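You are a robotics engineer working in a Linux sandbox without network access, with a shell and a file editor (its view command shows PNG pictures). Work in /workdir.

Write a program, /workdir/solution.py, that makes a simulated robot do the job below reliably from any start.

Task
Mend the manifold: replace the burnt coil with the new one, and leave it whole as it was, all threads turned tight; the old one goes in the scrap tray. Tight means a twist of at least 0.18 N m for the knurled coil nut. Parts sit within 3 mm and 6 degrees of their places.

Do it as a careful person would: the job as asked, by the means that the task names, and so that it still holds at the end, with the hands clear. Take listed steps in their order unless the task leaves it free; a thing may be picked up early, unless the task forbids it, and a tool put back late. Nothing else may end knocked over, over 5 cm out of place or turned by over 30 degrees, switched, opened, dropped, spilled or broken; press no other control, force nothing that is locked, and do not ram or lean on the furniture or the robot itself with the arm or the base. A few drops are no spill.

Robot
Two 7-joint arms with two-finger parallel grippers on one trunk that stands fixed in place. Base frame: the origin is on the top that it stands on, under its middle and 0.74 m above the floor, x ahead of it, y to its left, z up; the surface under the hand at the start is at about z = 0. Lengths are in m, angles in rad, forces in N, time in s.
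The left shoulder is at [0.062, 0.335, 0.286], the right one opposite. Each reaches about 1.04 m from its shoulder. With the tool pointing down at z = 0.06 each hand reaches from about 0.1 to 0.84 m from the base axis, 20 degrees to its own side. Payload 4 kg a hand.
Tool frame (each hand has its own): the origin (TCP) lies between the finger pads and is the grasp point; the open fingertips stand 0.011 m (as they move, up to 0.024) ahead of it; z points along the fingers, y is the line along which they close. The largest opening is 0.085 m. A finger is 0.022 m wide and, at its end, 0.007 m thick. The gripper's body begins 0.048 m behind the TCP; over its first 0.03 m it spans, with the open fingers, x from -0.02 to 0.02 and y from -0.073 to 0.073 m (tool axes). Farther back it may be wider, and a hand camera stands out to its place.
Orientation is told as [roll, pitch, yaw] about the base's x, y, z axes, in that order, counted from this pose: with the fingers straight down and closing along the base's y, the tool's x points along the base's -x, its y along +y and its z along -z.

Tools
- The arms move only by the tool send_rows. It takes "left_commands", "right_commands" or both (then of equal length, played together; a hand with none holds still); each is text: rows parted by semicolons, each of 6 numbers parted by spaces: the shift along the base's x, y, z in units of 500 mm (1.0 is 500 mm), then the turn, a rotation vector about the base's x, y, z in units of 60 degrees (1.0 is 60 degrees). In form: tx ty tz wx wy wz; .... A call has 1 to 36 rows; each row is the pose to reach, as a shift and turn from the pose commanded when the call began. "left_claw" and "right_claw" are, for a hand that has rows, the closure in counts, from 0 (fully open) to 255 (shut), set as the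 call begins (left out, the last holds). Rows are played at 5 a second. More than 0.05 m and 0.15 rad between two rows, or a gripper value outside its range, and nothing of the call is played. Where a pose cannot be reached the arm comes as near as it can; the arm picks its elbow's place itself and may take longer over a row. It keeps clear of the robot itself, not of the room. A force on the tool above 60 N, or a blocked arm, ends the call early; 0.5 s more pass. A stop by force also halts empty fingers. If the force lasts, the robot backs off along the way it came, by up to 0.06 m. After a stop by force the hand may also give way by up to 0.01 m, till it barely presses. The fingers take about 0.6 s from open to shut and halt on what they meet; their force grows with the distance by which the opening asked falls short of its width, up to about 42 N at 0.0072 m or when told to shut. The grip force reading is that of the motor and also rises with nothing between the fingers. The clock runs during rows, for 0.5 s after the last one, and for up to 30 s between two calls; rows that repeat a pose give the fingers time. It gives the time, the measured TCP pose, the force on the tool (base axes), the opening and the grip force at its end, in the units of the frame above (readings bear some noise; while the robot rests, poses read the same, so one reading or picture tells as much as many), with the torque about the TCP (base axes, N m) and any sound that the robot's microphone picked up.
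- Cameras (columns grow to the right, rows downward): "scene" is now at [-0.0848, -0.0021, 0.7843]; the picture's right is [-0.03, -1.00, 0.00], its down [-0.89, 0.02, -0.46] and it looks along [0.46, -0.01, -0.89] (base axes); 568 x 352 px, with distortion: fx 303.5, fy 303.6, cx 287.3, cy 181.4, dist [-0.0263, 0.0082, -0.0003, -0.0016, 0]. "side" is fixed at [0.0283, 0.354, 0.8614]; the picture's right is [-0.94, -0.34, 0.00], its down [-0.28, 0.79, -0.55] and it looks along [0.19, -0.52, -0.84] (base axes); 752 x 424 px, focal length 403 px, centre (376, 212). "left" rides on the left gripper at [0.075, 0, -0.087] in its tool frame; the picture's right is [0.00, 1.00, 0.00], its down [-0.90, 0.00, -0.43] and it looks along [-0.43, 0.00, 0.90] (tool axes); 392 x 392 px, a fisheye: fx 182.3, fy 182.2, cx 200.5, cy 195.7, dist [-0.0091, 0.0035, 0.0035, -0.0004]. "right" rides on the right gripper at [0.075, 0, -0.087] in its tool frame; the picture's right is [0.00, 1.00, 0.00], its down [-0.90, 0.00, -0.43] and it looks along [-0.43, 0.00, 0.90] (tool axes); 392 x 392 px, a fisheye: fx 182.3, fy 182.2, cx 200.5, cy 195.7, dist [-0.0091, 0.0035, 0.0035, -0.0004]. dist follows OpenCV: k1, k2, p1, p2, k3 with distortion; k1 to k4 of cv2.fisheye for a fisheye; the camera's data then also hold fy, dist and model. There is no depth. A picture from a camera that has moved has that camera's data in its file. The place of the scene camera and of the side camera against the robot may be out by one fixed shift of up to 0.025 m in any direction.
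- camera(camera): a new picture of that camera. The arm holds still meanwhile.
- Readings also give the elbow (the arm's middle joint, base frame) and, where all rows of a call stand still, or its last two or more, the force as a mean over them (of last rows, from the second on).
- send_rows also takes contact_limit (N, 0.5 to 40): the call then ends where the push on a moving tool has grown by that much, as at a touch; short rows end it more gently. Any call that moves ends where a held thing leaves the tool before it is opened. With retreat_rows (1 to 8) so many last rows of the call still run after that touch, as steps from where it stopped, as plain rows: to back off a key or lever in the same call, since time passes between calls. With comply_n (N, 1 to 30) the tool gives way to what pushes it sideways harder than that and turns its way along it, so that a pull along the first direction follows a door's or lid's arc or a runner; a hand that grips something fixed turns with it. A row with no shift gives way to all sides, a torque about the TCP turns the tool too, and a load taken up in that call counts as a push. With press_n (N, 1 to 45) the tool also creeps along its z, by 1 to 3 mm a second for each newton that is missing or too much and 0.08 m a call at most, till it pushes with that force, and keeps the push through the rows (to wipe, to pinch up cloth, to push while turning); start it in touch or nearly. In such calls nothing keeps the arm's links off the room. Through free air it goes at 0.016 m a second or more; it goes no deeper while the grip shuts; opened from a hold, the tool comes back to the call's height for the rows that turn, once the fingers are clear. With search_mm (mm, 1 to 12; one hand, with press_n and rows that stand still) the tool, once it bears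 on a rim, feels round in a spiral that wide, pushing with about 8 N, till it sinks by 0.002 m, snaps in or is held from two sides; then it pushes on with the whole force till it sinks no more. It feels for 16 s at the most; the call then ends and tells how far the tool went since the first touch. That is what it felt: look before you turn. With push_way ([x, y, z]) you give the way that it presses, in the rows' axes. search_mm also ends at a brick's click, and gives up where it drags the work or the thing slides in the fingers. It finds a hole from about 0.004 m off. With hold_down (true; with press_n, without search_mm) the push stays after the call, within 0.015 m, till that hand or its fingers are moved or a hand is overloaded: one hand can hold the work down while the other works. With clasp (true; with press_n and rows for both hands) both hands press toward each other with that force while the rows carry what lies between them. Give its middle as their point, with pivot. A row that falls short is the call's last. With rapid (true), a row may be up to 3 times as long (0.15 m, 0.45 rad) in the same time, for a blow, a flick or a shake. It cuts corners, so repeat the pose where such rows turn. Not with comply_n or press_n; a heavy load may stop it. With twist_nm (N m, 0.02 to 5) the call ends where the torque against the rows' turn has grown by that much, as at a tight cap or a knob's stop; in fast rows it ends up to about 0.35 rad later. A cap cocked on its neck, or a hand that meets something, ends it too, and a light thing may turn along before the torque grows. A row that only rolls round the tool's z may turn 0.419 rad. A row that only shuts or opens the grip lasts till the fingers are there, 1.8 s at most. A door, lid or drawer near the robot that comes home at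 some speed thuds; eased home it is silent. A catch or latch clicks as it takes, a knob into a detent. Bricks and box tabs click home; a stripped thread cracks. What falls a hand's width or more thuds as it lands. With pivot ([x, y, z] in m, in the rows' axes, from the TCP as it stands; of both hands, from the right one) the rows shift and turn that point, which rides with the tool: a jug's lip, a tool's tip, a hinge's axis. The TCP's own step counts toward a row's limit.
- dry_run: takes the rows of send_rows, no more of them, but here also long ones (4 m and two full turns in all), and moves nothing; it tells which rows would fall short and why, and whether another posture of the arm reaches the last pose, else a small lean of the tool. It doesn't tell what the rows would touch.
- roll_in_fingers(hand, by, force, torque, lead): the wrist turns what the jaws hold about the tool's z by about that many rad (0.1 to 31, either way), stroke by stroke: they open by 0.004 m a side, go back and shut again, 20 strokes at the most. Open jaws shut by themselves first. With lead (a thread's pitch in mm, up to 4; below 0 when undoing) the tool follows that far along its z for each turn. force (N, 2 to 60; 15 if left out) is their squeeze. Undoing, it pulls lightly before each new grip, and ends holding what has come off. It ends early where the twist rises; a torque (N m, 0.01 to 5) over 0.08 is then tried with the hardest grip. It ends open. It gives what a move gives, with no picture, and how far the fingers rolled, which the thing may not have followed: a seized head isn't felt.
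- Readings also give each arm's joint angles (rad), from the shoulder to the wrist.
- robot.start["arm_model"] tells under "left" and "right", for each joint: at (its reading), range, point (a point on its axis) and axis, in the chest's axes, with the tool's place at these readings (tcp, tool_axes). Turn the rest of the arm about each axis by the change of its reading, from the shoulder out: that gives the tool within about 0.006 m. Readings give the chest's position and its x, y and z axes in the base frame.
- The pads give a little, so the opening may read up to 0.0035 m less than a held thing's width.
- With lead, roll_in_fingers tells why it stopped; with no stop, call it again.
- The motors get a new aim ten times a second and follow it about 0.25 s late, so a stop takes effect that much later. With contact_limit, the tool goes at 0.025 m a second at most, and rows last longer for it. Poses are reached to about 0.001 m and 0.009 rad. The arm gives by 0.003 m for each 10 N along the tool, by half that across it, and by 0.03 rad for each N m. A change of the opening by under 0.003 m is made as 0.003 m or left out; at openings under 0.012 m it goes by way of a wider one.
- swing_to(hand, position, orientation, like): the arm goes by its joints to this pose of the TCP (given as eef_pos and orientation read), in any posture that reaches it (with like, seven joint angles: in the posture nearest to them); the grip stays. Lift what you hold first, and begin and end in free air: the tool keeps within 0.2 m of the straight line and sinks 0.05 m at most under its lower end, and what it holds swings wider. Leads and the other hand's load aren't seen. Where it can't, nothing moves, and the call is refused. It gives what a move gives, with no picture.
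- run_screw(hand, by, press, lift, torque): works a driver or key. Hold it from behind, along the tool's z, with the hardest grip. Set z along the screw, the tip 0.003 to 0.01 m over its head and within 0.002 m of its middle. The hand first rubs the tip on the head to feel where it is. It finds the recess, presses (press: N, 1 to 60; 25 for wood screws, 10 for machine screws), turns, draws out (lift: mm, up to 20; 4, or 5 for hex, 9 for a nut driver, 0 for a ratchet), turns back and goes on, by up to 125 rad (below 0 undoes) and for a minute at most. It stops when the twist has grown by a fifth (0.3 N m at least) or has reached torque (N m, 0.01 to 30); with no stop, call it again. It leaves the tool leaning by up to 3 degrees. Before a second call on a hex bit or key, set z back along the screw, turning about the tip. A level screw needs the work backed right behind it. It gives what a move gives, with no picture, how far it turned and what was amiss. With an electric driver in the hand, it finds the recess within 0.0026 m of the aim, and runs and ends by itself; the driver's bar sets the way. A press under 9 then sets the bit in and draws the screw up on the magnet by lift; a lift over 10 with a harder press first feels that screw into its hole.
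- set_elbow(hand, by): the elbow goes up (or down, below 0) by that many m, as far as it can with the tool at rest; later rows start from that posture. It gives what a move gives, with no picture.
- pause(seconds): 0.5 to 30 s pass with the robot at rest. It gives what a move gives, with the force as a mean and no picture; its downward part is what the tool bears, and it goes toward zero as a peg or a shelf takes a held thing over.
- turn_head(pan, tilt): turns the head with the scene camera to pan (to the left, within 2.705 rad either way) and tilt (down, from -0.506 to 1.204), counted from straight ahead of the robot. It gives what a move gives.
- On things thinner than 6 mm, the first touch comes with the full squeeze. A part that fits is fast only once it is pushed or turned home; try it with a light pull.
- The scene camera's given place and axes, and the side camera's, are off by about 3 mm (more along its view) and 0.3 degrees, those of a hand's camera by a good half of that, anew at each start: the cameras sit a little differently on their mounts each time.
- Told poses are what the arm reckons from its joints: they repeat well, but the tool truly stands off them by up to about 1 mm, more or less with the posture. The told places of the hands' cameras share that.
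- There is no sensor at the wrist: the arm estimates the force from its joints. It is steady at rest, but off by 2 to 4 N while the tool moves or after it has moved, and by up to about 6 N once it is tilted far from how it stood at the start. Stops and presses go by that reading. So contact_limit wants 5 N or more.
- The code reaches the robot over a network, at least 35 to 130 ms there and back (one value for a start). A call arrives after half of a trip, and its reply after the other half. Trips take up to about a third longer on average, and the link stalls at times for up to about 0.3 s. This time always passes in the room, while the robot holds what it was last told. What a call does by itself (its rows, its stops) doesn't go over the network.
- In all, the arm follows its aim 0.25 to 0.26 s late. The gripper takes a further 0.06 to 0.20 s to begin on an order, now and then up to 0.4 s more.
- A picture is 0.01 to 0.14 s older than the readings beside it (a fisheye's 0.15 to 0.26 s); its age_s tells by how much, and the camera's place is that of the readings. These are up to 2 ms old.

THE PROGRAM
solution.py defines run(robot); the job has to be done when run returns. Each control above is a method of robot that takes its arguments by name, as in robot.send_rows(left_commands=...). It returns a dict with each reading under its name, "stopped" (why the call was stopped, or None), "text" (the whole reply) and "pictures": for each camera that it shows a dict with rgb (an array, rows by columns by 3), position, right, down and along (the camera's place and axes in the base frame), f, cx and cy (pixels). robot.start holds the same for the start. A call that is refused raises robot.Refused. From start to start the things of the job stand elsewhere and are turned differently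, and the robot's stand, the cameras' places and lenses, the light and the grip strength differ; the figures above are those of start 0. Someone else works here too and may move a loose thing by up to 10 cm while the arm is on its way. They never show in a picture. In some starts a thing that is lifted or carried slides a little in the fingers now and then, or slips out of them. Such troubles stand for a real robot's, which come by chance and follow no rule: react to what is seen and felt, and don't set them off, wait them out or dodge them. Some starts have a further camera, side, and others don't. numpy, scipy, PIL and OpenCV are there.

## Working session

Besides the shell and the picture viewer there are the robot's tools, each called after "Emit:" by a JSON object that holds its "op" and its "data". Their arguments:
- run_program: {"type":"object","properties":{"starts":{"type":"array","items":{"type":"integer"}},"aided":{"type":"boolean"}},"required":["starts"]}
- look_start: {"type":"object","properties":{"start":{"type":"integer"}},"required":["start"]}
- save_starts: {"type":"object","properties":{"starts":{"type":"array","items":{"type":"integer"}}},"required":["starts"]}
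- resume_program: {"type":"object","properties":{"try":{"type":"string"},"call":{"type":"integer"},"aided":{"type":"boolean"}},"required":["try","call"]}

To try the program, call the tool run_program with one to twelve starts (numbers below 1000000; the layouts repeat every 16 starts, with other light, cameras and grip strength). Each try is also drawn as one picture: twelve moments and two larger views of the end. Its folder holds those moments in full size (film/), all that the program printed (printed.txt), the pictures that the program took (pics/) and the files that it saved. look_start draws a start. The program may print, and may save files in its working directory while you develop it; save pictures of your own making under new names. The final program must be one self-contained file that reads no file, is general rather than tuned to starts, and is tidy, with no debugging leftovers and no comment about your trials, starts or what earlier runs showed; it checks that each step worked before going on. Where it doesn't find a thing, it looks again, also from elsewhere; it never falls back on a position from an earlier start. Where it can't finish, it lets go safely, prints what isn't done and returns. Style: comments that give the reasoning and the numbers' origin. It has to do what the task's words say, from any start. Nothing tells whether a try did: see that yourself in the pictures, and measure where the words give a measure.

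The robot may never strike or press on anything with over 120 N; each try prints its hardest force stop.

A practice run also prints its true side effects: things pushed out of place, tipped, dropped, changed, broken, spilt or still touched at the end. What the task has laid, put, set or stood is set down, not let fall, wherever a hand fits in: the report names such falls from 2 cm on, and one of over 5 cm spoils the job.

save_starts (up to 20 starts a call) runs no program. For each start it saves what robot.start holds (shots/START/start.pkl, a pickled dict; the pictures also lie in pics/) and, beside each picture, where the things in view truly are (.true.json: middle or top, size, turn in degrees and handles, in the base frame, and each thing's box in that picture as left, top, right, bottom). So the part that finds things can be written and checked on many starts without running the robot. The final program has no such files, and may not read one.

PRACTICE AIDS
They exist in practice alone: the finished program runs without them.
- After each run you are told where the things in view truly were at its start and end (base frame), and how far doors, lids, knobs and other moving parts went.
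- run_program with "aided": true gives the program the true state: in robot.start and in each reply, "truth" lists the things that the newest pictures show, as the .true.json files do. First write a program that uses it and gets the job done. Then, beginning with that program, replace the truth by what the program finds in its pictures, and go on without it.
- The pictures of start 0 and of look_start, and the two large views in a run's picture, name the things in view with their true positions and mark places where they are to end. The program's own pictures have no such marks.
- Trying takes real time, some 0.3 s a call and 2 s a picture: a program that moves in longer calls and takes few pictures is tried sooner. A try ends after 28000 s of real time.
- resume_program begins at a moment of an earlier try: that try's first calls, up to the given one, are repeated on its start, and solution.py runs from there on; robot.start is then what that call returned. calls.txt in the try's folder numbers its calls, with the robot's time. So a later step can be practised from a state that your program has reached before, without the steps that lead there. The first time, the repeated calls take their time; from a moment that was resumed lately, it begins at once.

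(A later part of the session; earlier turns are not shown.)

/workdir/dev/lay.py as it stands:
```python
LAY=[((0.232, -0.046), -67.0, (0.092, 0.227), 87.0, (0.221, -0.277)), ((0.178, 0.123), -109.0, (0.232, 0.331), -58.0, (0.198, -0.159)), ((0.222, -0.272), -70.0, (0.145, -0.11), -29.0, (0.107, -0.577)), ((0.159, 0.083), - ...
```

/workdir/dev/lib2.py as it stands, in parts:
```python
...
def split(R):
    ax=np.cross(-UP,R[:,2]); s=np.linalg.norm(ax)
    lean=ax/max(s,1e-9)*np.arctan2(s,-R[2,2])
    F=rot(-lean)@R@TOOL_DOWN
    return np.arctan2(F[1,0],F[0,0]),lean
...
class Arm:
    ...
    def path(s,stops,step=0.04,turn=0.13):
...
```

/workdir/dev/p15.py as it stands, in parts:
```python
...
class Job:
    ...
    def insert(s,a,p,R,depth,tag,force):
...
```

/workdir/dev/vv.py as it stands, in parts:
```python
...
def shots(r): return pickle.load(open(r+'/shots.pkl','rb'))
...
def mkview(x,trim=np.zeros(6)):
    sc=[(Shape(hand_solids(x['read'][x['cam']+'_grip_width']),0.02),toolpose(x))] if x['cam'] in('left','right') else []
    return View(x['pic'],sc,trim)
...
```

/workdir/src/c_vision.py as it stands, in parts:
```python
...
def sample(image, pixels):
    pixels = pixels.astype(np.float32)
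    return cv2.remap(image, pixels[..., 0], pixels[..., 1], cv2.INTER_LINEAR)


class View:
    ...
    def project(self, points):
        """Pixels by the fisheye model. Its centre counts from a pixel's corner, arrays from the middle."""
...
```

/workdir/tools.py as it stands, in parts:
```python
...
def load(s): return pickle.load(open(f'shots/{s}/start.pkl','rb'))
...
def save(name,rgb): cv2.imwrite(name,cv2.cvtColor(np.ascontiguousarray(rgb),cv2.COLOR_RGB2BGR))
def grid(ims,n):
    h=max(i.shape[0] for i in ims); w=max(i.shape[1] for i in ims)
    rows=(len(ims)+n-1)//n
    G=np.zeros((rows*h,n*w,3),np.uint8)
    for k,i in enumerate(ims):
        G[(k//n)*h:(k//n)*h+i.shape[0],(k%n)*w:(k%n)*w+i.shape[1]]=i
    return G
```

```bash
cd /workdir && cat dev/lay.py dev/t_glob.py dev/t_six.py dev/t_cal.py dev/t_room.py tools.py cam.py; python3 dev/lay.py | head -40; ls runs; ls v | head -50
```

```text
LAY=[((0.232, -0.046), -67.0, (0.092, 0.227), 87.0, (0.221, -0.277)), ((0.178, 0.123), -109.0, (0.232, 0.331), -58.0, (0.198, -0.159)), ((0.222, -0.272), -70.0, (0.145, -0.11), -29.0, (0.107, -0.577)), ((0.159, 0.083), -74.0, (0.161, 0.298), 95.0, (0.194, -0.172)), ((0.277, 0.121), -105.0, (0.178, 0.214), 15.0, (0.206, -0.148)), ((0.277, 0.11), -113.0, (0.18, 0.276), 130.0, (0.123, -0.16)), ((0.261, 0.015), -84.0, (0.238, 0.147), -97.0, (0.209, -0.249)), ((0.203, -0.296), -54.0, (0.139, -0.153), -142.0, (0.165, -0.583)), ((0.193, 0.002), -54.0, (0.176, 0.16), 69.0, (0.23, -0.259)), ((0.211, -0.311), -80.0, (0.064, -0.239), 106.0, (0.097, -0.565)), ((0.212, -0.011), -107.0, (0.099, 0.173), 40.0, (0.193, -0.284)), ((0.205, 0.059), -116.0, (0.151, 0.242), 99.0, (0.134, -0.179)), ((0.241, -0.298), -86.0, (0.143, -0.079), 140.0, (0.142, -0.551)), ((0.254, 0.142), -78.0, (0.145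, 0.289), 80.0, (0.121, -0.146)), ((0.23, -0.303), -97.0, (0.092, -0.117), -103.0, (0.135, -0.554)), ((0.18, 0.012), -124.0, (0.17, 0.129), -70.0, (0.22, -0.282))]
from vv import *
def lattice(r,step,zs=(0,)):
    g=np.arange(-r,r+1e-9,step); return np.array([(x,y,z) for x in g for y in g for z in zs])
ims=[]
for r in sorted(glob.glob('runs/018_*'))+sorted(glob.glob('runs/019_*'))+sorted(glob.glob('runs/020_*')):
    x=[x for x in shots(r) if x['tag']=='survey' and x['cam']=='left'][0]; v=mkview(x); out=[]; t0=time.time()
    for name,paints,size,h,z,rad,n in (('manifold base',['brass','blue','green'],0.07,0.05,0,0.04,6),('scrap tray',['red'],0.09,0.01,0,0.024,2),('new coil',['black'],0.03,0.025,0.0255,0.015,30)):
        sh=SH[name]; t=laytruth(r)[name]; T=tpose(t); P=patches([v],paints,size,h,n); res=[]
        rank=np.argmin(norm(P[:,:2]-T[:2,3],axis=1))
        for p in P:
            at=search(sh,[pose([p[0],p[1],z],rot(Z*y)) for y in np.arange(24)*np.pi/12],lattice(rad,0.003),[v],keep=1)[0]
            at=fit(sh,at,[v],LEVEL,reaches=(2,1.5,1,1)); res.append((score(sh,at,[v]),at))
        res.sort(key=lambda a:-a[0][0]); d=[norm(a[1][:2,3]-T[:2,3]) for a in res]; k=int(np.argmin(d))
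        out.append('%s rank %d/%d err %.1f %.0f  s %.0f %.2f | other %.0f %.2f'%(name[:5],rank,k,d[k]*1e3,np.degrees(apart(res[k][1],T)[1]),*res[k][0],*res[1 if k==0 else 0][0]) if len(res)>1 else 'single')
    print(r[5:],' ; '.join(out),'%.1f'%(time.time()-t0))
from vv import *
FACES=[np.eye(3),rot(X*np.pi)]+[rot(a*s*np.pi/2) for a in(X,Y) for s in(-1,1)]
TIPS=[np.eye(3)]+[rot(a*s*0.38) for a in(X,Y) for s in(-1,1)]
ORI=[rot(Z*y)@t@f for f in FACES for t in TIPS for y in np.arange(24)*np.pi/12]
FREE=np.array([5e-3]*3+[0.25]*3)
def six(sh,views,guess):
    t0=time.time()
    H=search(sh,[pose([guess[0],guess[1],0.02],R) for R in ORI],lattice(0.018,0.002,np.arange(-0.014,0.03,0.002)),views,keep=10); t1=time.time()
    res=[]
    for h in H:
        at=fit(sh,h,views,FREE,reaches=(2,2,1.5,1.5,1,1,1,1)); res.append((score(sh,at,views),at))
    res.sort(key=lambda a:-a[0][0]); return res,t1-t0,time.time()-t1
if __name__=='__main__':
  ims=[]; rng=np.random.default_rng(0)
  for r in sorted(glob.glob('runs/019_*')):
    S=shots(r)
    for name in ('new coil','burnt coil','drain elbow','knurled coil nut'):
        X_=[x for x in S if x['tag']==name+' close']
        if len(X_)<2: continue
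        t=[t for t in X_[0]['truth'] if t['name']==name and t['centre'][2]<0.06]
        if not t: continue
        t=t[0]; V=[mkview(x) for x in X_]; sh=SH[name]
        res,ta,tb=six(sh,V,np.array(t['centre'])+rng.uniform(-0.01,0.01,3)); (s,q),at=res[0]
        c=placed(at,-np.array(OFF[name])); tilt=np.degrees(np.arccos(at[2,2]))
        alt=[a for a in res if (apart(a[1],at)[1]>0.5 if 'nut' not in name else abs(a[1][:3,2]@at[:3,2])<0.87)]
        print(r[9:],name[:6],'err',((c-t['centre'])*1e3).round(1),'tilt %.0f/%d'%(tilt,t['tilt']),'yaw %.0f/%d'%(np.degrees(np.arctan2(at[1,0],at[0,0])),t['yaw']),'s %.0f %.2f'%(s,q),'alt %.0f'%(alt[0][0][0] if alt else 0),'t %.1f %.1f'%(ta,tb))
        ims+=[draw(v,[(sh,at)],at[:3,3],0.035,240,r[9:]) for v in V]
  save('v/a.png',grid(ims,8))
from vv import *
import collections
def vertical(x): return toolpose(x)[2,2]<-0.99
TR={}; errs=collections.defaultdict(list)
for r in sorted(glob.glob('runs/020_*')):
    S=shots(r); F=[x for x in S if x['tag']=='V full']; Vv=[x for x in F if vertical(x)]
    T=tpose(tr(F[0],'manifold base')); out=[]
    for sub in (Vv[0::2],Vv[1::2],F):
        V=[mkview(x) for x in sub]; trim=np.zeros(6); at=fit(MANIFOLD,T,V,LEVEL,[(STACK,T)])
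        t0=time.time(); at=fit(MANIFOLD,at,V,np.array([5e-3,5e-3,5e-4,0,0,0.1]),[(STACK,T)],trim,reaches=(2,1.5,1.5,1.2,1.2,1,1,1,1,1)); 
        out.append('%s %s z %.1f'%((trim[:3]*1e3).round(1),np.degrees(trim[3:]).round(2),at[2,3]*1e3))
        if sub is not F and len(sub)==len(Vv[0::2]): first=trim.copy()
    TR[r]=trim; print(r[9:],' | '.join(out),'%.1fs'%(time.time()-t0))
    for tag in ('V full','V noelbow','V nonut','V bare'):
        F=[x for x in S if x['tag']==tag]
        if not F: continue
        T=tpose(tr(F[0],'manifold base')); ref=fit(MANIFOLD,T,[mkview(x,trim) for x in F],LEVEL,[(STACK,T)]); st=placed(ref,-X*0.042)
        for x in F:
            if vertical(x):
                at=fit(MANIFOLD,T,[mkview(x,first)],LEVEL,[(STACK,T)]); e=(placed(at,-X*0.042)-st)@toolpose(x)[:3,:3]
                errs[r[9:]].append(np.r_[e[:2]*1e3,np.degrees(rotvec(at[:3,:3]@ref[:3,:3].T)[2])])
for k,e in errs.items(): print(k,np.mean(e,0).round(2),np.std(e,0).round(2),np.abs(e).max(0).round(2))
pickle.dump(TR,open('dev/trims.pkl','wb'))
from vv import *
ims=[]
for r in sorted(glob.glob('runs/018_*'))+['runs/019_start28','runs/019_start30','runs/020_start15','runs/020_start13']:
    x=[x for x in shots(r) if x['tag']=='survey' and x['cam']=='left'][0]; v=mkview(x)
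    im=sample(x['pic']['rgb'],v.project(GRID)); m=bare_table(v)
    tall=cv2.morphologyEx((~m).astype(np.uint8),cv2.MORPH_OPEN,disc(0.1))>0
    where=ndimage.distance_transform_edt(tall)*CELL<0.03
    im[m]=im[m]*0.5+[0,100,0]; im[tall]=im[tall]*0.6+[100,0,0]; im=im.copy(); out=[]
    for name,paints,size,h in (('manifold base',['blue','green','grey'],0.09,0.04),('scrap tray',['red'],0.09,0.01),('new coil',['black'],0.03,0.025)):
        P=patches([v],paints,size,h,where); T=tpose(laytruth(r)[name]); d=norm(P[:,:2]-T[:2,3],axis=1); out.append('%d/%d %.0f'%(d.argmin(),len(P),d.min()*1e3))
    print(r[5:],out)
    ims.append(cv2.resize(im[::-1,::-1],None,fx=1.5,fy=1.5))
save('v/a.png',grid(ims,3))
import pickle, json, glob, numpy as np, cv2
def load(s): return pickle.load(open(f'shots/{s}/start.pkl','rb'))
def truth(s):
    out=[]
    seen=set()
    for c in ['scene','side','left','right']:
        try: t=json.load(open(f'shots/{s}/pics/000_{c}.true.json'))
        except: continue
        for th in t['things']:
            k=(th['name'],tuple(th.get('centre',th.get('top',[]))))
            if k not in seen: seen.add(k); out.append(th)
    return out
def save(name,rgb): cv2.imwrite(name,cv2.cvtColor(np.ascontiguousarray(rgb),cv2.COLOR_RGB2BGR))
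def grid(ims,n):
    h=max(i.shape[0] for i in ims); w=max(i.shape[1] for i in ims)
    rows=(len(ims)+n-1)//n
    G=np.zeros((rows*h,n*w,3),np.uint8)
    for k,i in enumerate(ims):
        G[(k//n)*h:(k//n)*h+i.shape[0],(k%n)*w:(k%n)*w+i.shape[1]]=i
    return G
import numpy as np, cv2
def project(pic,P):
    P=np.asarray(P,float); sh=P.shape[:-1]
    q=(P.reshape(-1,3)-np.asarray(pic['position']))@np.array([pic['right'],pic['down'],pic['along']]).T
    x,y,z=q.T; fy=pic.get('fy',pic['f']); d=pic.get('dist')
    if pic.get('model')=='fisheye':
        r=np.hypot(x,y)+1e-12; th=np.arctan2(r,z); t2=th*th
        s=th*(1+t2*(d[0]+t2*(d[1]+t2*(d[2]+t2*d[3]))))/r
        u,v=x*s,y*s
    else:
        z=np.maximum(z,1e-6); u,v=x/z,y/z
        if d is not None:
            r2=u*u+v*v; k=1+r2*(d[0]+r2*(d[1]+r2*d[4]))
            u,v=u*k+2*d[2]*u*v+d[3]*(r2+2*u*u), v*k+d[2]*(r2+2*v*v)+2*d[3]*u*v
    return np.stack([pic['cx']+pic['f']*u,pic['cy']+fy*v],-1).reshape(*sh,2)
def crop(pic,P,half=0.05,size=560,up=(0,0,1),interp=cv2.INTER_CUBIC):
    c=np.asarray(pic['position']); a=np.asarray(P)-c; a=a/np.linalg.norm(a)
    r=np.cross(a,up); r/=np.linalg.norm(r); d=np.cross(a,r)
    g=np.linspace(-half,half,size)
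    W=np.asarray(P)+g[None,:,None]*r+g[:,None,None]*d
    uv=project(pic,W).astype(np.float32)
    return cv2.remap(pic['rgb'],uv[...,0],uv[...,1],interp)
def gam(im,g=0.6): return (255*(im/255.)**g).astype(np.uint8)
002_start0
003_start0
004_start0
005_start0
006_start0
007_start0
008_start0
009_start0
010_start0
011_start0
013_start9
014_start9
015_start0
016_start0
016_start1
016_start7
016_start9
017_start6
018_start0
018_start1
018_start10
018_start11
018_start2
018_start3
018_start4
018_start5
018_start6
018_start7
018_start8
018_start9
019_start22
019_start26
019_start28
019_start29
019_start30
019_start31
019_start33
019_start39
020_start1
020_start11
020_start13
020_start15
020_start22
020_start31
020_start6
020_start8
a.png
all_scene.png
b.png
leaf.png
scenes0.png
scenes1.png
show.png
```

View /workdir/start0/pics/000_side.png

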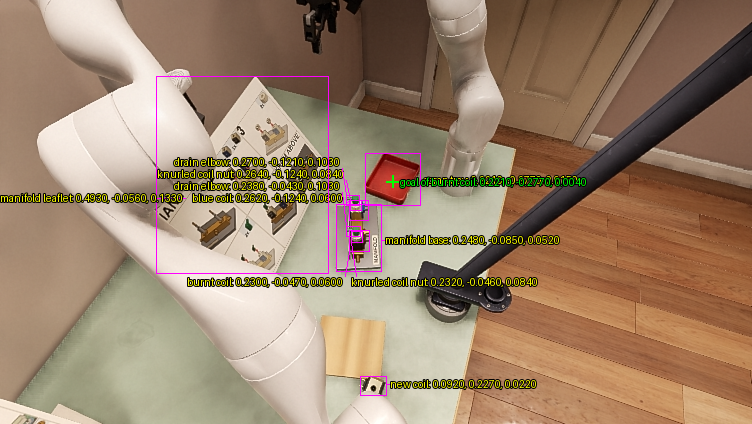

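View /workdir/v/leaf.png

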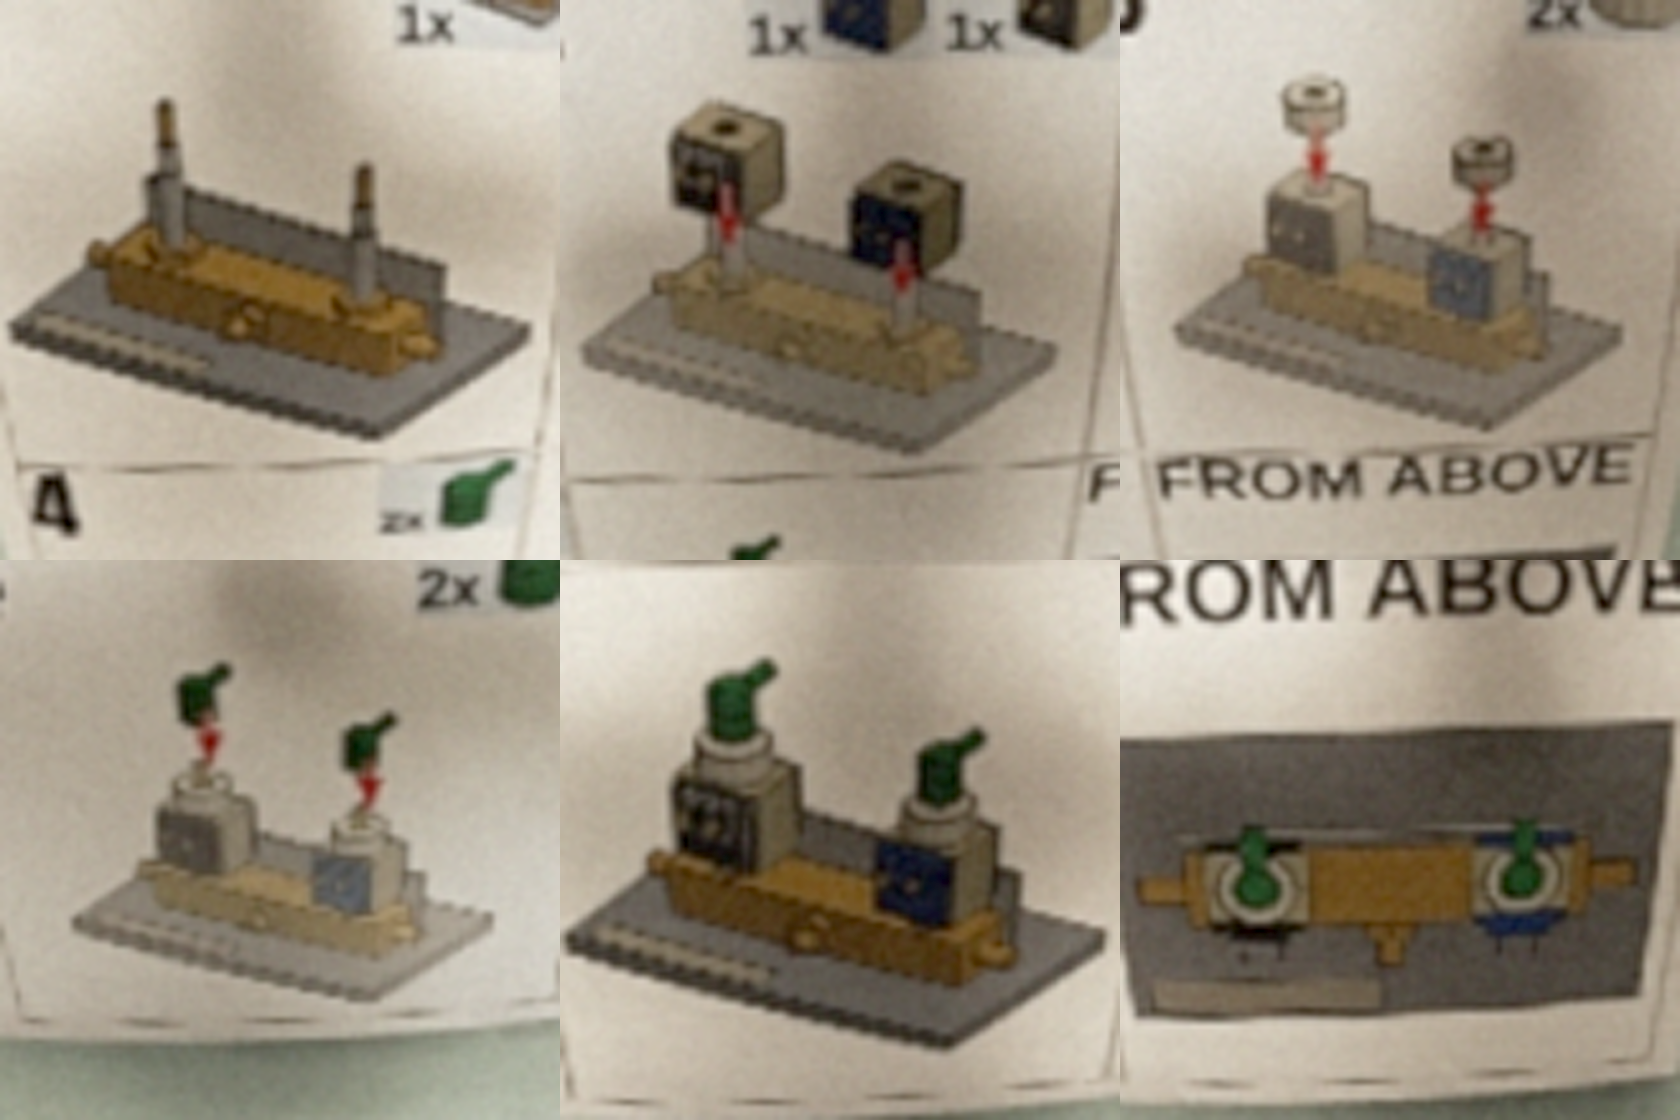

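```bash
cd /workdir && cat > dev/v9.py <<'EOF'
from vv import *
ims=[]
R=sorted(glob.glob('runs/018_*'),key=lambda r:int(r.split('start')[1]))+['runs/019_start28','runs/019_start29','runs/019_start30','runs/019_start31']
for r in R:
    x=[x for x in shots(r) if x['tag']=='survey' and x['cam']=='left'][0]; v=mkview(x)
    G=GRID[::1,::1]
    im=sample(x['pic']['rgb'],v.project(GRID))[::-1,::-1].copy()
    im=cv2.resize(im[15:,30:-10],None,fx=1.3,fy=1.3)
    cv2.putText(im,str(int(r.split('start')[1])%16),(4,16),0,0.6,(255,255,0),2)
    ims.append(im)
save('v/a.png',grid(ims,4))
EOF
python3 dev/v9.py
```

```text
(no output)
```

View /workdir/v/a.png

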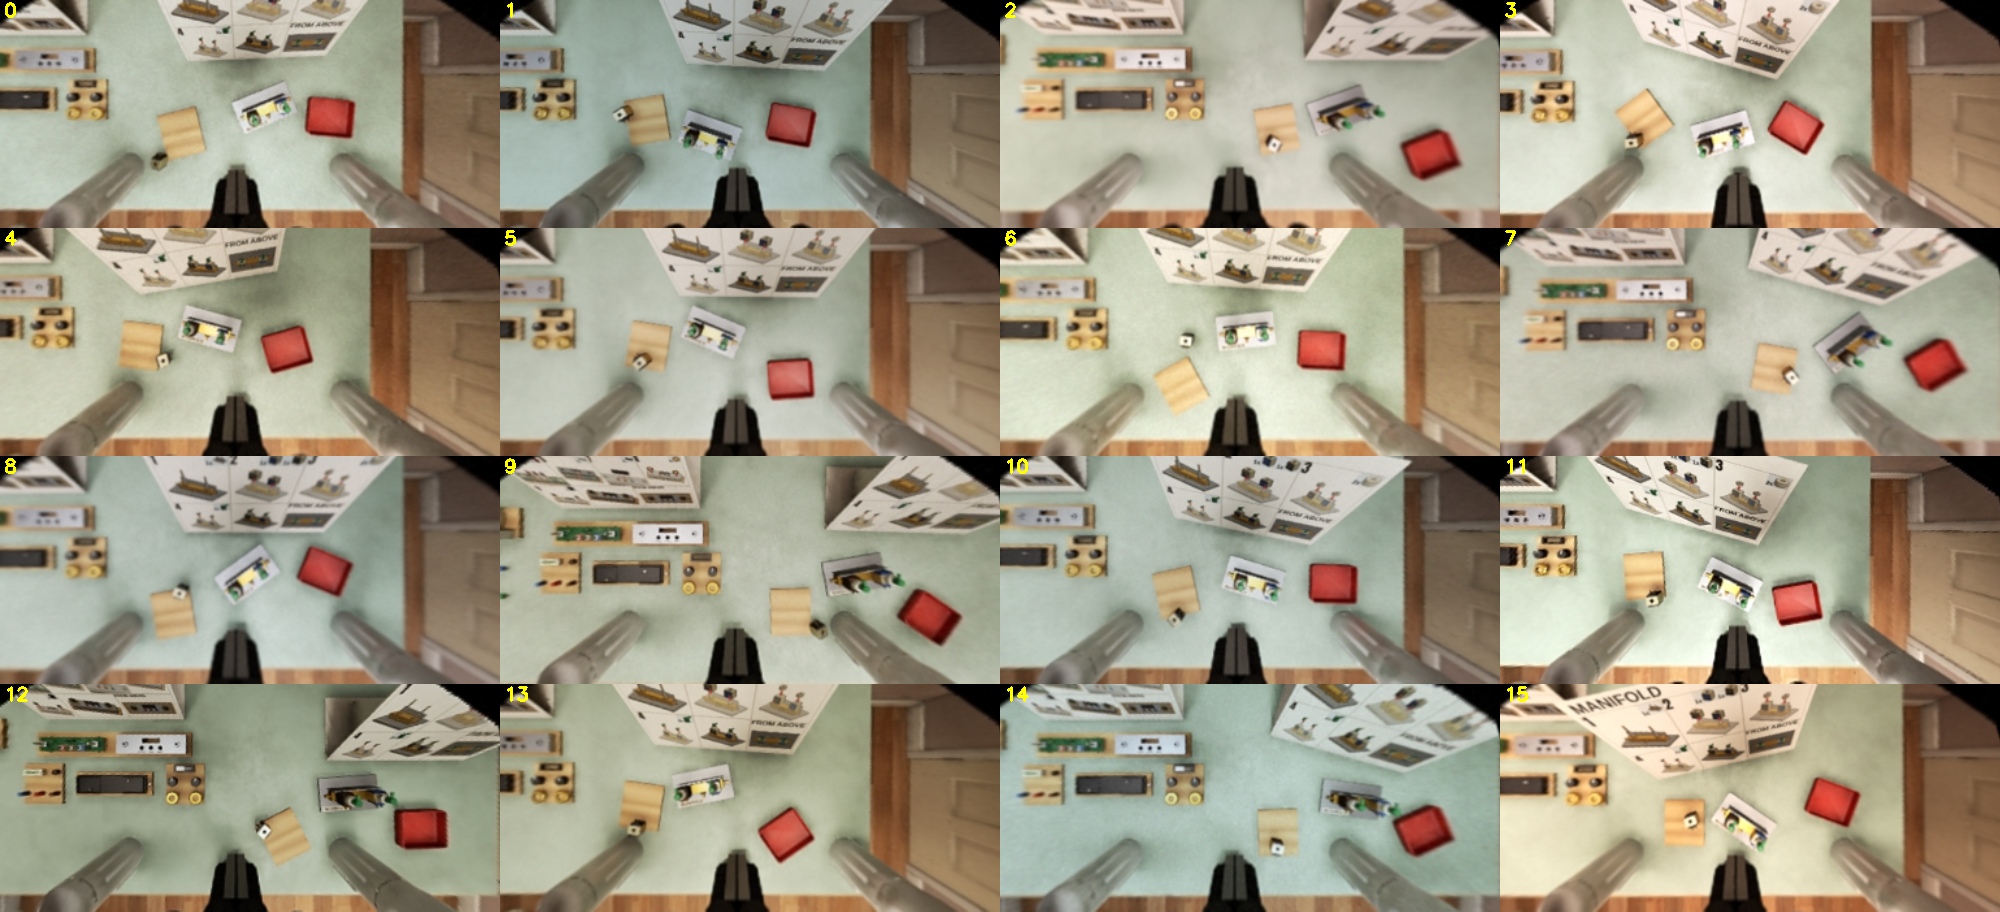

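```bash
cd /workdir && cat > dev/t_log.py <<'EOF'
import pickle,glob,numpy as np
for r in sorted(glob.glob('runs/018_*'))+sorted(glob.glob('runs/020_*')):
    L=pickle.load(open(r+'/log.pkl','rb'))
    idx=[i for i,l in enumerate(L) if 'twist_nm' in l['kw']]
    if not idx: continue
    print(r)
    for i in idx:
        l,p,n=L[i],L[i-1],L[i+1]
        print('  ',l['n'],'before %.3f after %.3f next %.3f'%(p['left_torque'][2],l['left_torque'][2],n['left_torque'][2]),n['kw'],'z',l['left_eef_pos'][2],'Fz',l['left_contact_force'][2],n['left_contact_force'][2],'q',np.round(l['left_joint angles'],2).tolist(),(l['stopped'] or '')[:20],l['left_finger_force'])
EOF
python3 dev/t_log.py | head -70
python3 - <<'EOF'
import sys; sys.path.insert(0,'/workdir/dev')
from lay import LAY; import numpy as np
for k,(s,_,c,_,t) in enumerate(LAY):
    print(k,[[round(float(np.hypot(p[0]-0.06,p[1]-y)),2) for p in (s,c,t)] for y in (0.33,-0.33)])
EOF
```

```text
runs/018_start1
0 [[0.41, 0.11, 0.63], [0.33, 0.56, 0.17]]
1 [[0.24, 0.17, 0.51], [0.47, 0.68, 0.22]]
2 [[0.62, 0.45, 0.91], [0.17, 0.24, 0.25]]
3 [[0.27, 0.11, 0.52], [0.42, 0.64, 0.21]]
4 [[0.3, 0.17, 0.5], [0.5, 0.56, 0.23]]
5 [[0.31, 0.13, 0.49], [0.49, 0.62, 0.18]]
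6 [[0.37, 0.26, 0.6], [0.4, 0.51, 0.17]]
7 [[0.64, 0.49, 0.92], [0.15, 0.19, 0.27]]
8 [[0.35, 0.21, 0.61], [0.36, 0.5, 0.18]]
9 [[0.66, 0.57, 0.9], [0.15, 0.09, 0.24]]
10 [[0.37, 0.16, 0.63], [0.35, 0.5, 0.14]]
11 [[0.31, 0.13, 0.51], [0.42, 0.58, 0.17]]
12 [[0.65, 0.42, 0.88], [0.18, 0.26, 0.24]]
13 [[0.27, 0.09, 0.48], [0.51, 0.62, 0.19]]
14 [[0.66, 0.45, 0.89], [0.17, 0.22, 0.24]]
15 [[0.34, 0.23, 0.63], [0.36, 0.47, 0.17]]Traceback (most recent call last):
  File "/workdir/dev/t_log.py", line 9, in <module>
    print('  ',l['n'],'before %.3f after %.3f next %.3f'%(p['left_torque'][2],l['left_torque'][2],n['left_torque'][2]),n['kw'],'z',l['left_eef_pos'][2],'Fz',l['left_contact_force'][2],n['left_contact_force'][2],'q',np.round(l['left_joint angles'],2).tolist(),(l['stopped'] or '')[:20],l['left_finger_force'])
                                                          ~^^^^^^^^^^^^^^^
KeyError: 'left_torque'
```

```bash
cd /workdir && sed -i "s/    idx=\[i/    L=[l for l in L if 'left_torque' in l]\n    idx=[i/" dev/t_log.py && python3 dev/t_log.py | head -70; python3 - <<'EOF'
import pickle
L=pickle.load(open('/workdir/runs/018_start1/log.pkl','rb'))
for l in L:
    if 'twist_nm' in l['kw']: last=l
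print(last['text'])
print([l for l in L if l['call']=='camera'][0].keys())
EOF
```

```text
runs/018_start1
   181 before 0.100 after 0.120 next 0.100 {'left_claw': 147} z 0.111 Fz 1.4 -1.3 q [0.6, 0.26, -0.53, 2.42, 0.27, 0.51, 2.32]  40.6
   186 before 0.030 after 0.040 next 0.050 {'left_claw': 147} z 0.1101 Fz -1.8 -1.6 q [1.12, 0.21, 0.09, 2.44, -0.04, 0.49, 2.68]  40.8
   190 before 0.180 after 0.220 next 0.120 {'left_claw': 147} z 0.1095 Fz -0.3 -0.1 q [1.12, 0.22, 0.08, 2.44, -0.03, 0.48, 2.67]  40.4
   194 before 0.120 after 0.110 next 0.060 {'left_claw': 147} z 0.1092 Fz 2.0 0.1 q [1.16, 0.22, 0.13, 2.44, -0.06, 0.48, 2.69]  41.5
   198 before 0.050 after 0.100 next 0.080 {'left_claw': 147} z 0.1086 Fz -0.1 -0.2 q [1.15, 0.22, 0.12, 2.44, -0.05, 0.48, 2.69]  40.7
   202 before 0.110 after 0.100 next 0.080 {'left_claw': 147} z 0.1078 Fz -0.4 -0.3 q [1.13, 0.22, 0.1, 2.44, -0.04, 0.47, 2.68]  41.1
   206 before 0.050 after 0.020 next 0.010 {'left_claw': 147} z 0.1067 Fz -0.5 -0.3 q [1.12, 0.22, 0.09, 2.44, -0.04, 0.47, 2.68]  40.9
   210 before 0.040 after 0.030 next 0.030 {'left_claw': 147} z 0.1064 Fz 0.9 0.4 q [1.1, 0.22, 0.06, 2.44, -0.02, 0.47, 2.66]  40.9
   214 before 0.040 after -0.230 next -0.010 {'left_claw': 135} z 0.1068 Fz -0.1 -0.3 q [1.98, 0.39, 1.2, 2.46, -0.64, 0.63, -0.65] stopped in row 7 (le 41.3
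runs/018_start6
   151 before 0.060 after 0.170 next 0.150 {'left_claw': 147} z 0.1108 Fz 3.0 0.2 q [0.74, 0.47, -0.36, 2.02, 0.25, 0.69, 2.38]  42.3
   156 before 0.030 after 0.170 next 0.110 {'left_claw': 147} z 0.1108 Fz 1.0 0.1 q [0.76, 0.47, -0.32, 2.02, 0.23, 0.69, 2.41]  42.7
   160 before 0.000 after -0.030 next -0.050 {'left_claw': 147} z 0.1102 Fz 0.8 1.0 q [0.79, 0.46, -0.29, 2.03, 0.21, 0.68, 2.43]  43.1
   165 before 0.000 after -0.020 next 0.010 {'left_claw': 147} z 0.109 Fz -0.4 -0.5 q [0.8, 0.46, -0.27, 2.03, 0.19, 0.67, 2.45]  42.6
   169 before -0.090 after 0.200 next 0.180 {'left_claw': 147} z 0.1081 Fz -1.1 -1.4 q [0.87, 0.45, -0.17, 2.04, 0.11, 0.66, 2.52]  42.9
   173 before 0.090 after -0.040 next -0.130 {'left_claw': 147} z 0.1068 Fz -0.2 -0.5 q [1.0, 0.44, 0.0, 2.04, -0.01, 0.65, 2.65]  43.6
   177 before 0.050 after 0.050 next 0.050 {'left_claw': 147} z 0.1052 Fz -0.5 -0.6 q [1.04, 0.45, 0.05, 2.04, -0.04, 0.65, 2.68]  43.0
   181 before -0.030 after -0.010 next -0.060 {'left_claw': 147} z 0.1043 Fz -0.5 -0.4 q [1.04, 0.45, 0.06, 2.04, -0.04, 0.65, 2.68]  42.7
   185 before 0.090 after -0.030 next 0.050 {'left_claw': 135} z 0.104 Fz -0.8 -0.9 q [1.82, 0.76, 1.25, 2.07, -0.88, 0.99, -0.85] stopped in row 6 (le 42.4
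clock: 420.1
left_eef_pos: [0.1778, 0.1224, 0.1068]
left_orientation: [-0.004, 0.002, -2.758]
left_contact_force: [-1.0, -0.7, -0.1]
left_torque: [0.07, 0.04, -0.23]
left_grip_width: 0.0253
left_finger_force: 41.3
left_joint angles: [1.979, 0.393, 1.201, 2.464, -0.644, 0.634, -0.646]
left_elbow: [0.0019, 0.173, 0.6721]
right_eef_pos: [0.0457, -0.8097, 0.4199]
right_orientation: [-0.002, -0.001, 1.541]
right_contact_force: [0.4, -1.0, -0.5]
right_torque: [0.2, 0.31, 0.0]
right_grip_width: 0.0601
right_finger_force: 0.1
right_joint angles: [-1.571, 0.419, 0.063, 0.96, -0.03, 1.765, 0.023]
right_elbow: [0.0551, -0.502, 0.67]
left joints allow a turn about the tool's z of: [6.283, -1.571]
chest position: [0.0001, 0.0, 0.2859]
chest axes: [[1.0, 0.0, 0.0], [0.0, 1.0, 0.0], [0.0, 0.0, 1.0]]
head pan, tilt: [0.0, 1.148]
stopped in row 7 (left hand): the torque grew by the amount asked; the commanded pose is now the measured one
dict_keys(['n', 'call', 'kw', 'stopped', 'text', 'taken', 'truth'])
```

```bash
cd /workdir && grep -l roll_in runs/*/calls.txt; grep -h -i "roll" runs/*/printed.txt | cut -c1-420 | head -20; python3 - <<'EOF'
import pickle,glob,numpy as np
for r in sorted(glob.glob('/workdir/runs/01[89]_*'))+sorted(glob.glob('/workdir/runs/020_*')):
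    L=pickle.load(open(r+'/log.pkl','rb'))
    f=[l['left_finger_force'] for l in L if 'left_torque' in l and 0.01<l['left_grip_width']<0.035 and l['left_finger_force']>10]
    if f: print(r[14:],round(np.median(f),1),end='; ')
EOF
```

```text
runs/004_start0/calls.txt
runs/005_start0/calls.txt
runs/009_start0/calls.txt
runs/010_start0/calls.txt
runs/011_start0/calls.txt
roll t 66.6 p [0.2313, -0.0462, 0.1032] o [0.0, -0.003, -2.739] F [0.4, 1.1, 0.6] T [-0.15, -0.06, 0.23] w 0.0389 ff 0.0 stop None
fingers rolled: -3.142 | strokes: 2
roll t 90.6 p [0.2318, -0.0459, 0.1042] o [0.002, -0.009, -2.735] F [-0.1, 1.3, 0.9] T [-0.37, -0.11, 0.27] w 0.0389 ff 0.1 stop None
fingers rolled: -3.142 | strokes: 3
roll t 114.6 p [0.2325, -0.0455, 0.1052] o [0.014, -0.01, -2.731] F [0.4, 2.0, 0.2] T [-0.3, -0.2, -0.02] w 0.0389 ff 0.1 stop None
fingers rolled: -3.142 | strokes: 3
roll t 138.2 p [0.2317, -0.0456, 0.1061] o [0.019, -0.012, -2.728] F [-1.2, 1.5, 0.5] T [-0.22, -0.34, 0.2] w 0.0389 ff 0.0 stop None
fingers rolled: -3.142 | strokes: 3
roll t 161.8 p [0.2319, -0.0455, 0.1072] o [0.028, -0.01, -2.732] F [-1.1, 0.9, 1.6] T [-0.4, -0.18, 0.18] w 0.0389 ff 0.1 stop None
fingers rolled: -3.142 | strokes: 3
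roll t 185.7 p [0.2314, -0.0455, 0.108] o [0.033, -0.01, -2.723] F [2.4, 1.0, 0.8] T [-0.19, 0.29, 0.21] w 0.0389 ff 0.0 stop None
fingers rolled: -3.142 | strokes: 3
roll t 209.3 p [0.2313, -0.0453, 0.109] o [0.037, -0.009, -2.716] F [-1.3, 2.2, 0.5] T [-0.4, -0.25, 0.14] w 0.0389 ff 0.1 stop None
fingers rolled: -3.142 | strokes: 3
roll t 233.2 p [0.2314, -0.0454, 0.11] o [0.037, -0.011, -2.712] F [-1.3, 1.9, 1.2] T [-0.3, -0.32, 0.15] w 0.0389 ff 0.1 stop None
fingers rolled: -3.142 | strokes: 3
roll t 257.1 p [0.2319, -0.0451, 0.1102] o [0.04, -0.011, -2.712] F [0.9, 2.8, 1.7] T [-0.42, -0.06, 0.13] w 0.0389 ff 0.0 stop None
fingers rolled: -3.142 | strokes: 3
roll t 280.7 p [0.2312, -0.0455, 0.1109] o [0.04, -0.007, -2.705] F [-1.3, 0.4, 0.9] T [-0.16, -0.37, 0.28] w 0.0389 ff 0.0 stop None
fingers rolled: -3.142 | strokes: 3
018_start0 41.8; 018_start1 40.9; 018_start10 34.7; 018_start11 36.8; 018_start2 37.2; 018_start3 32.8; 018_start4 33.9; 018_start5 38.9; 018_start6 42.7; 018_start7 37.8; 018_start8 42.9; 018_start9 34.8; 019_start22 41.8; 019_start26 35.8; 019_start28 36.8; 019_start29 39.9; 019_start30 44.8; 019_start31 44.8; 019_start33 30.7; 019_start39 43.8; 020_start1 40.9; 020_start11 36.7; 020_start13 33.7; 020_start15 32.8; 020_start22 41.9; 020_start31 44.9; 020_start6 42.8; 020_start8 42.9; 
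```

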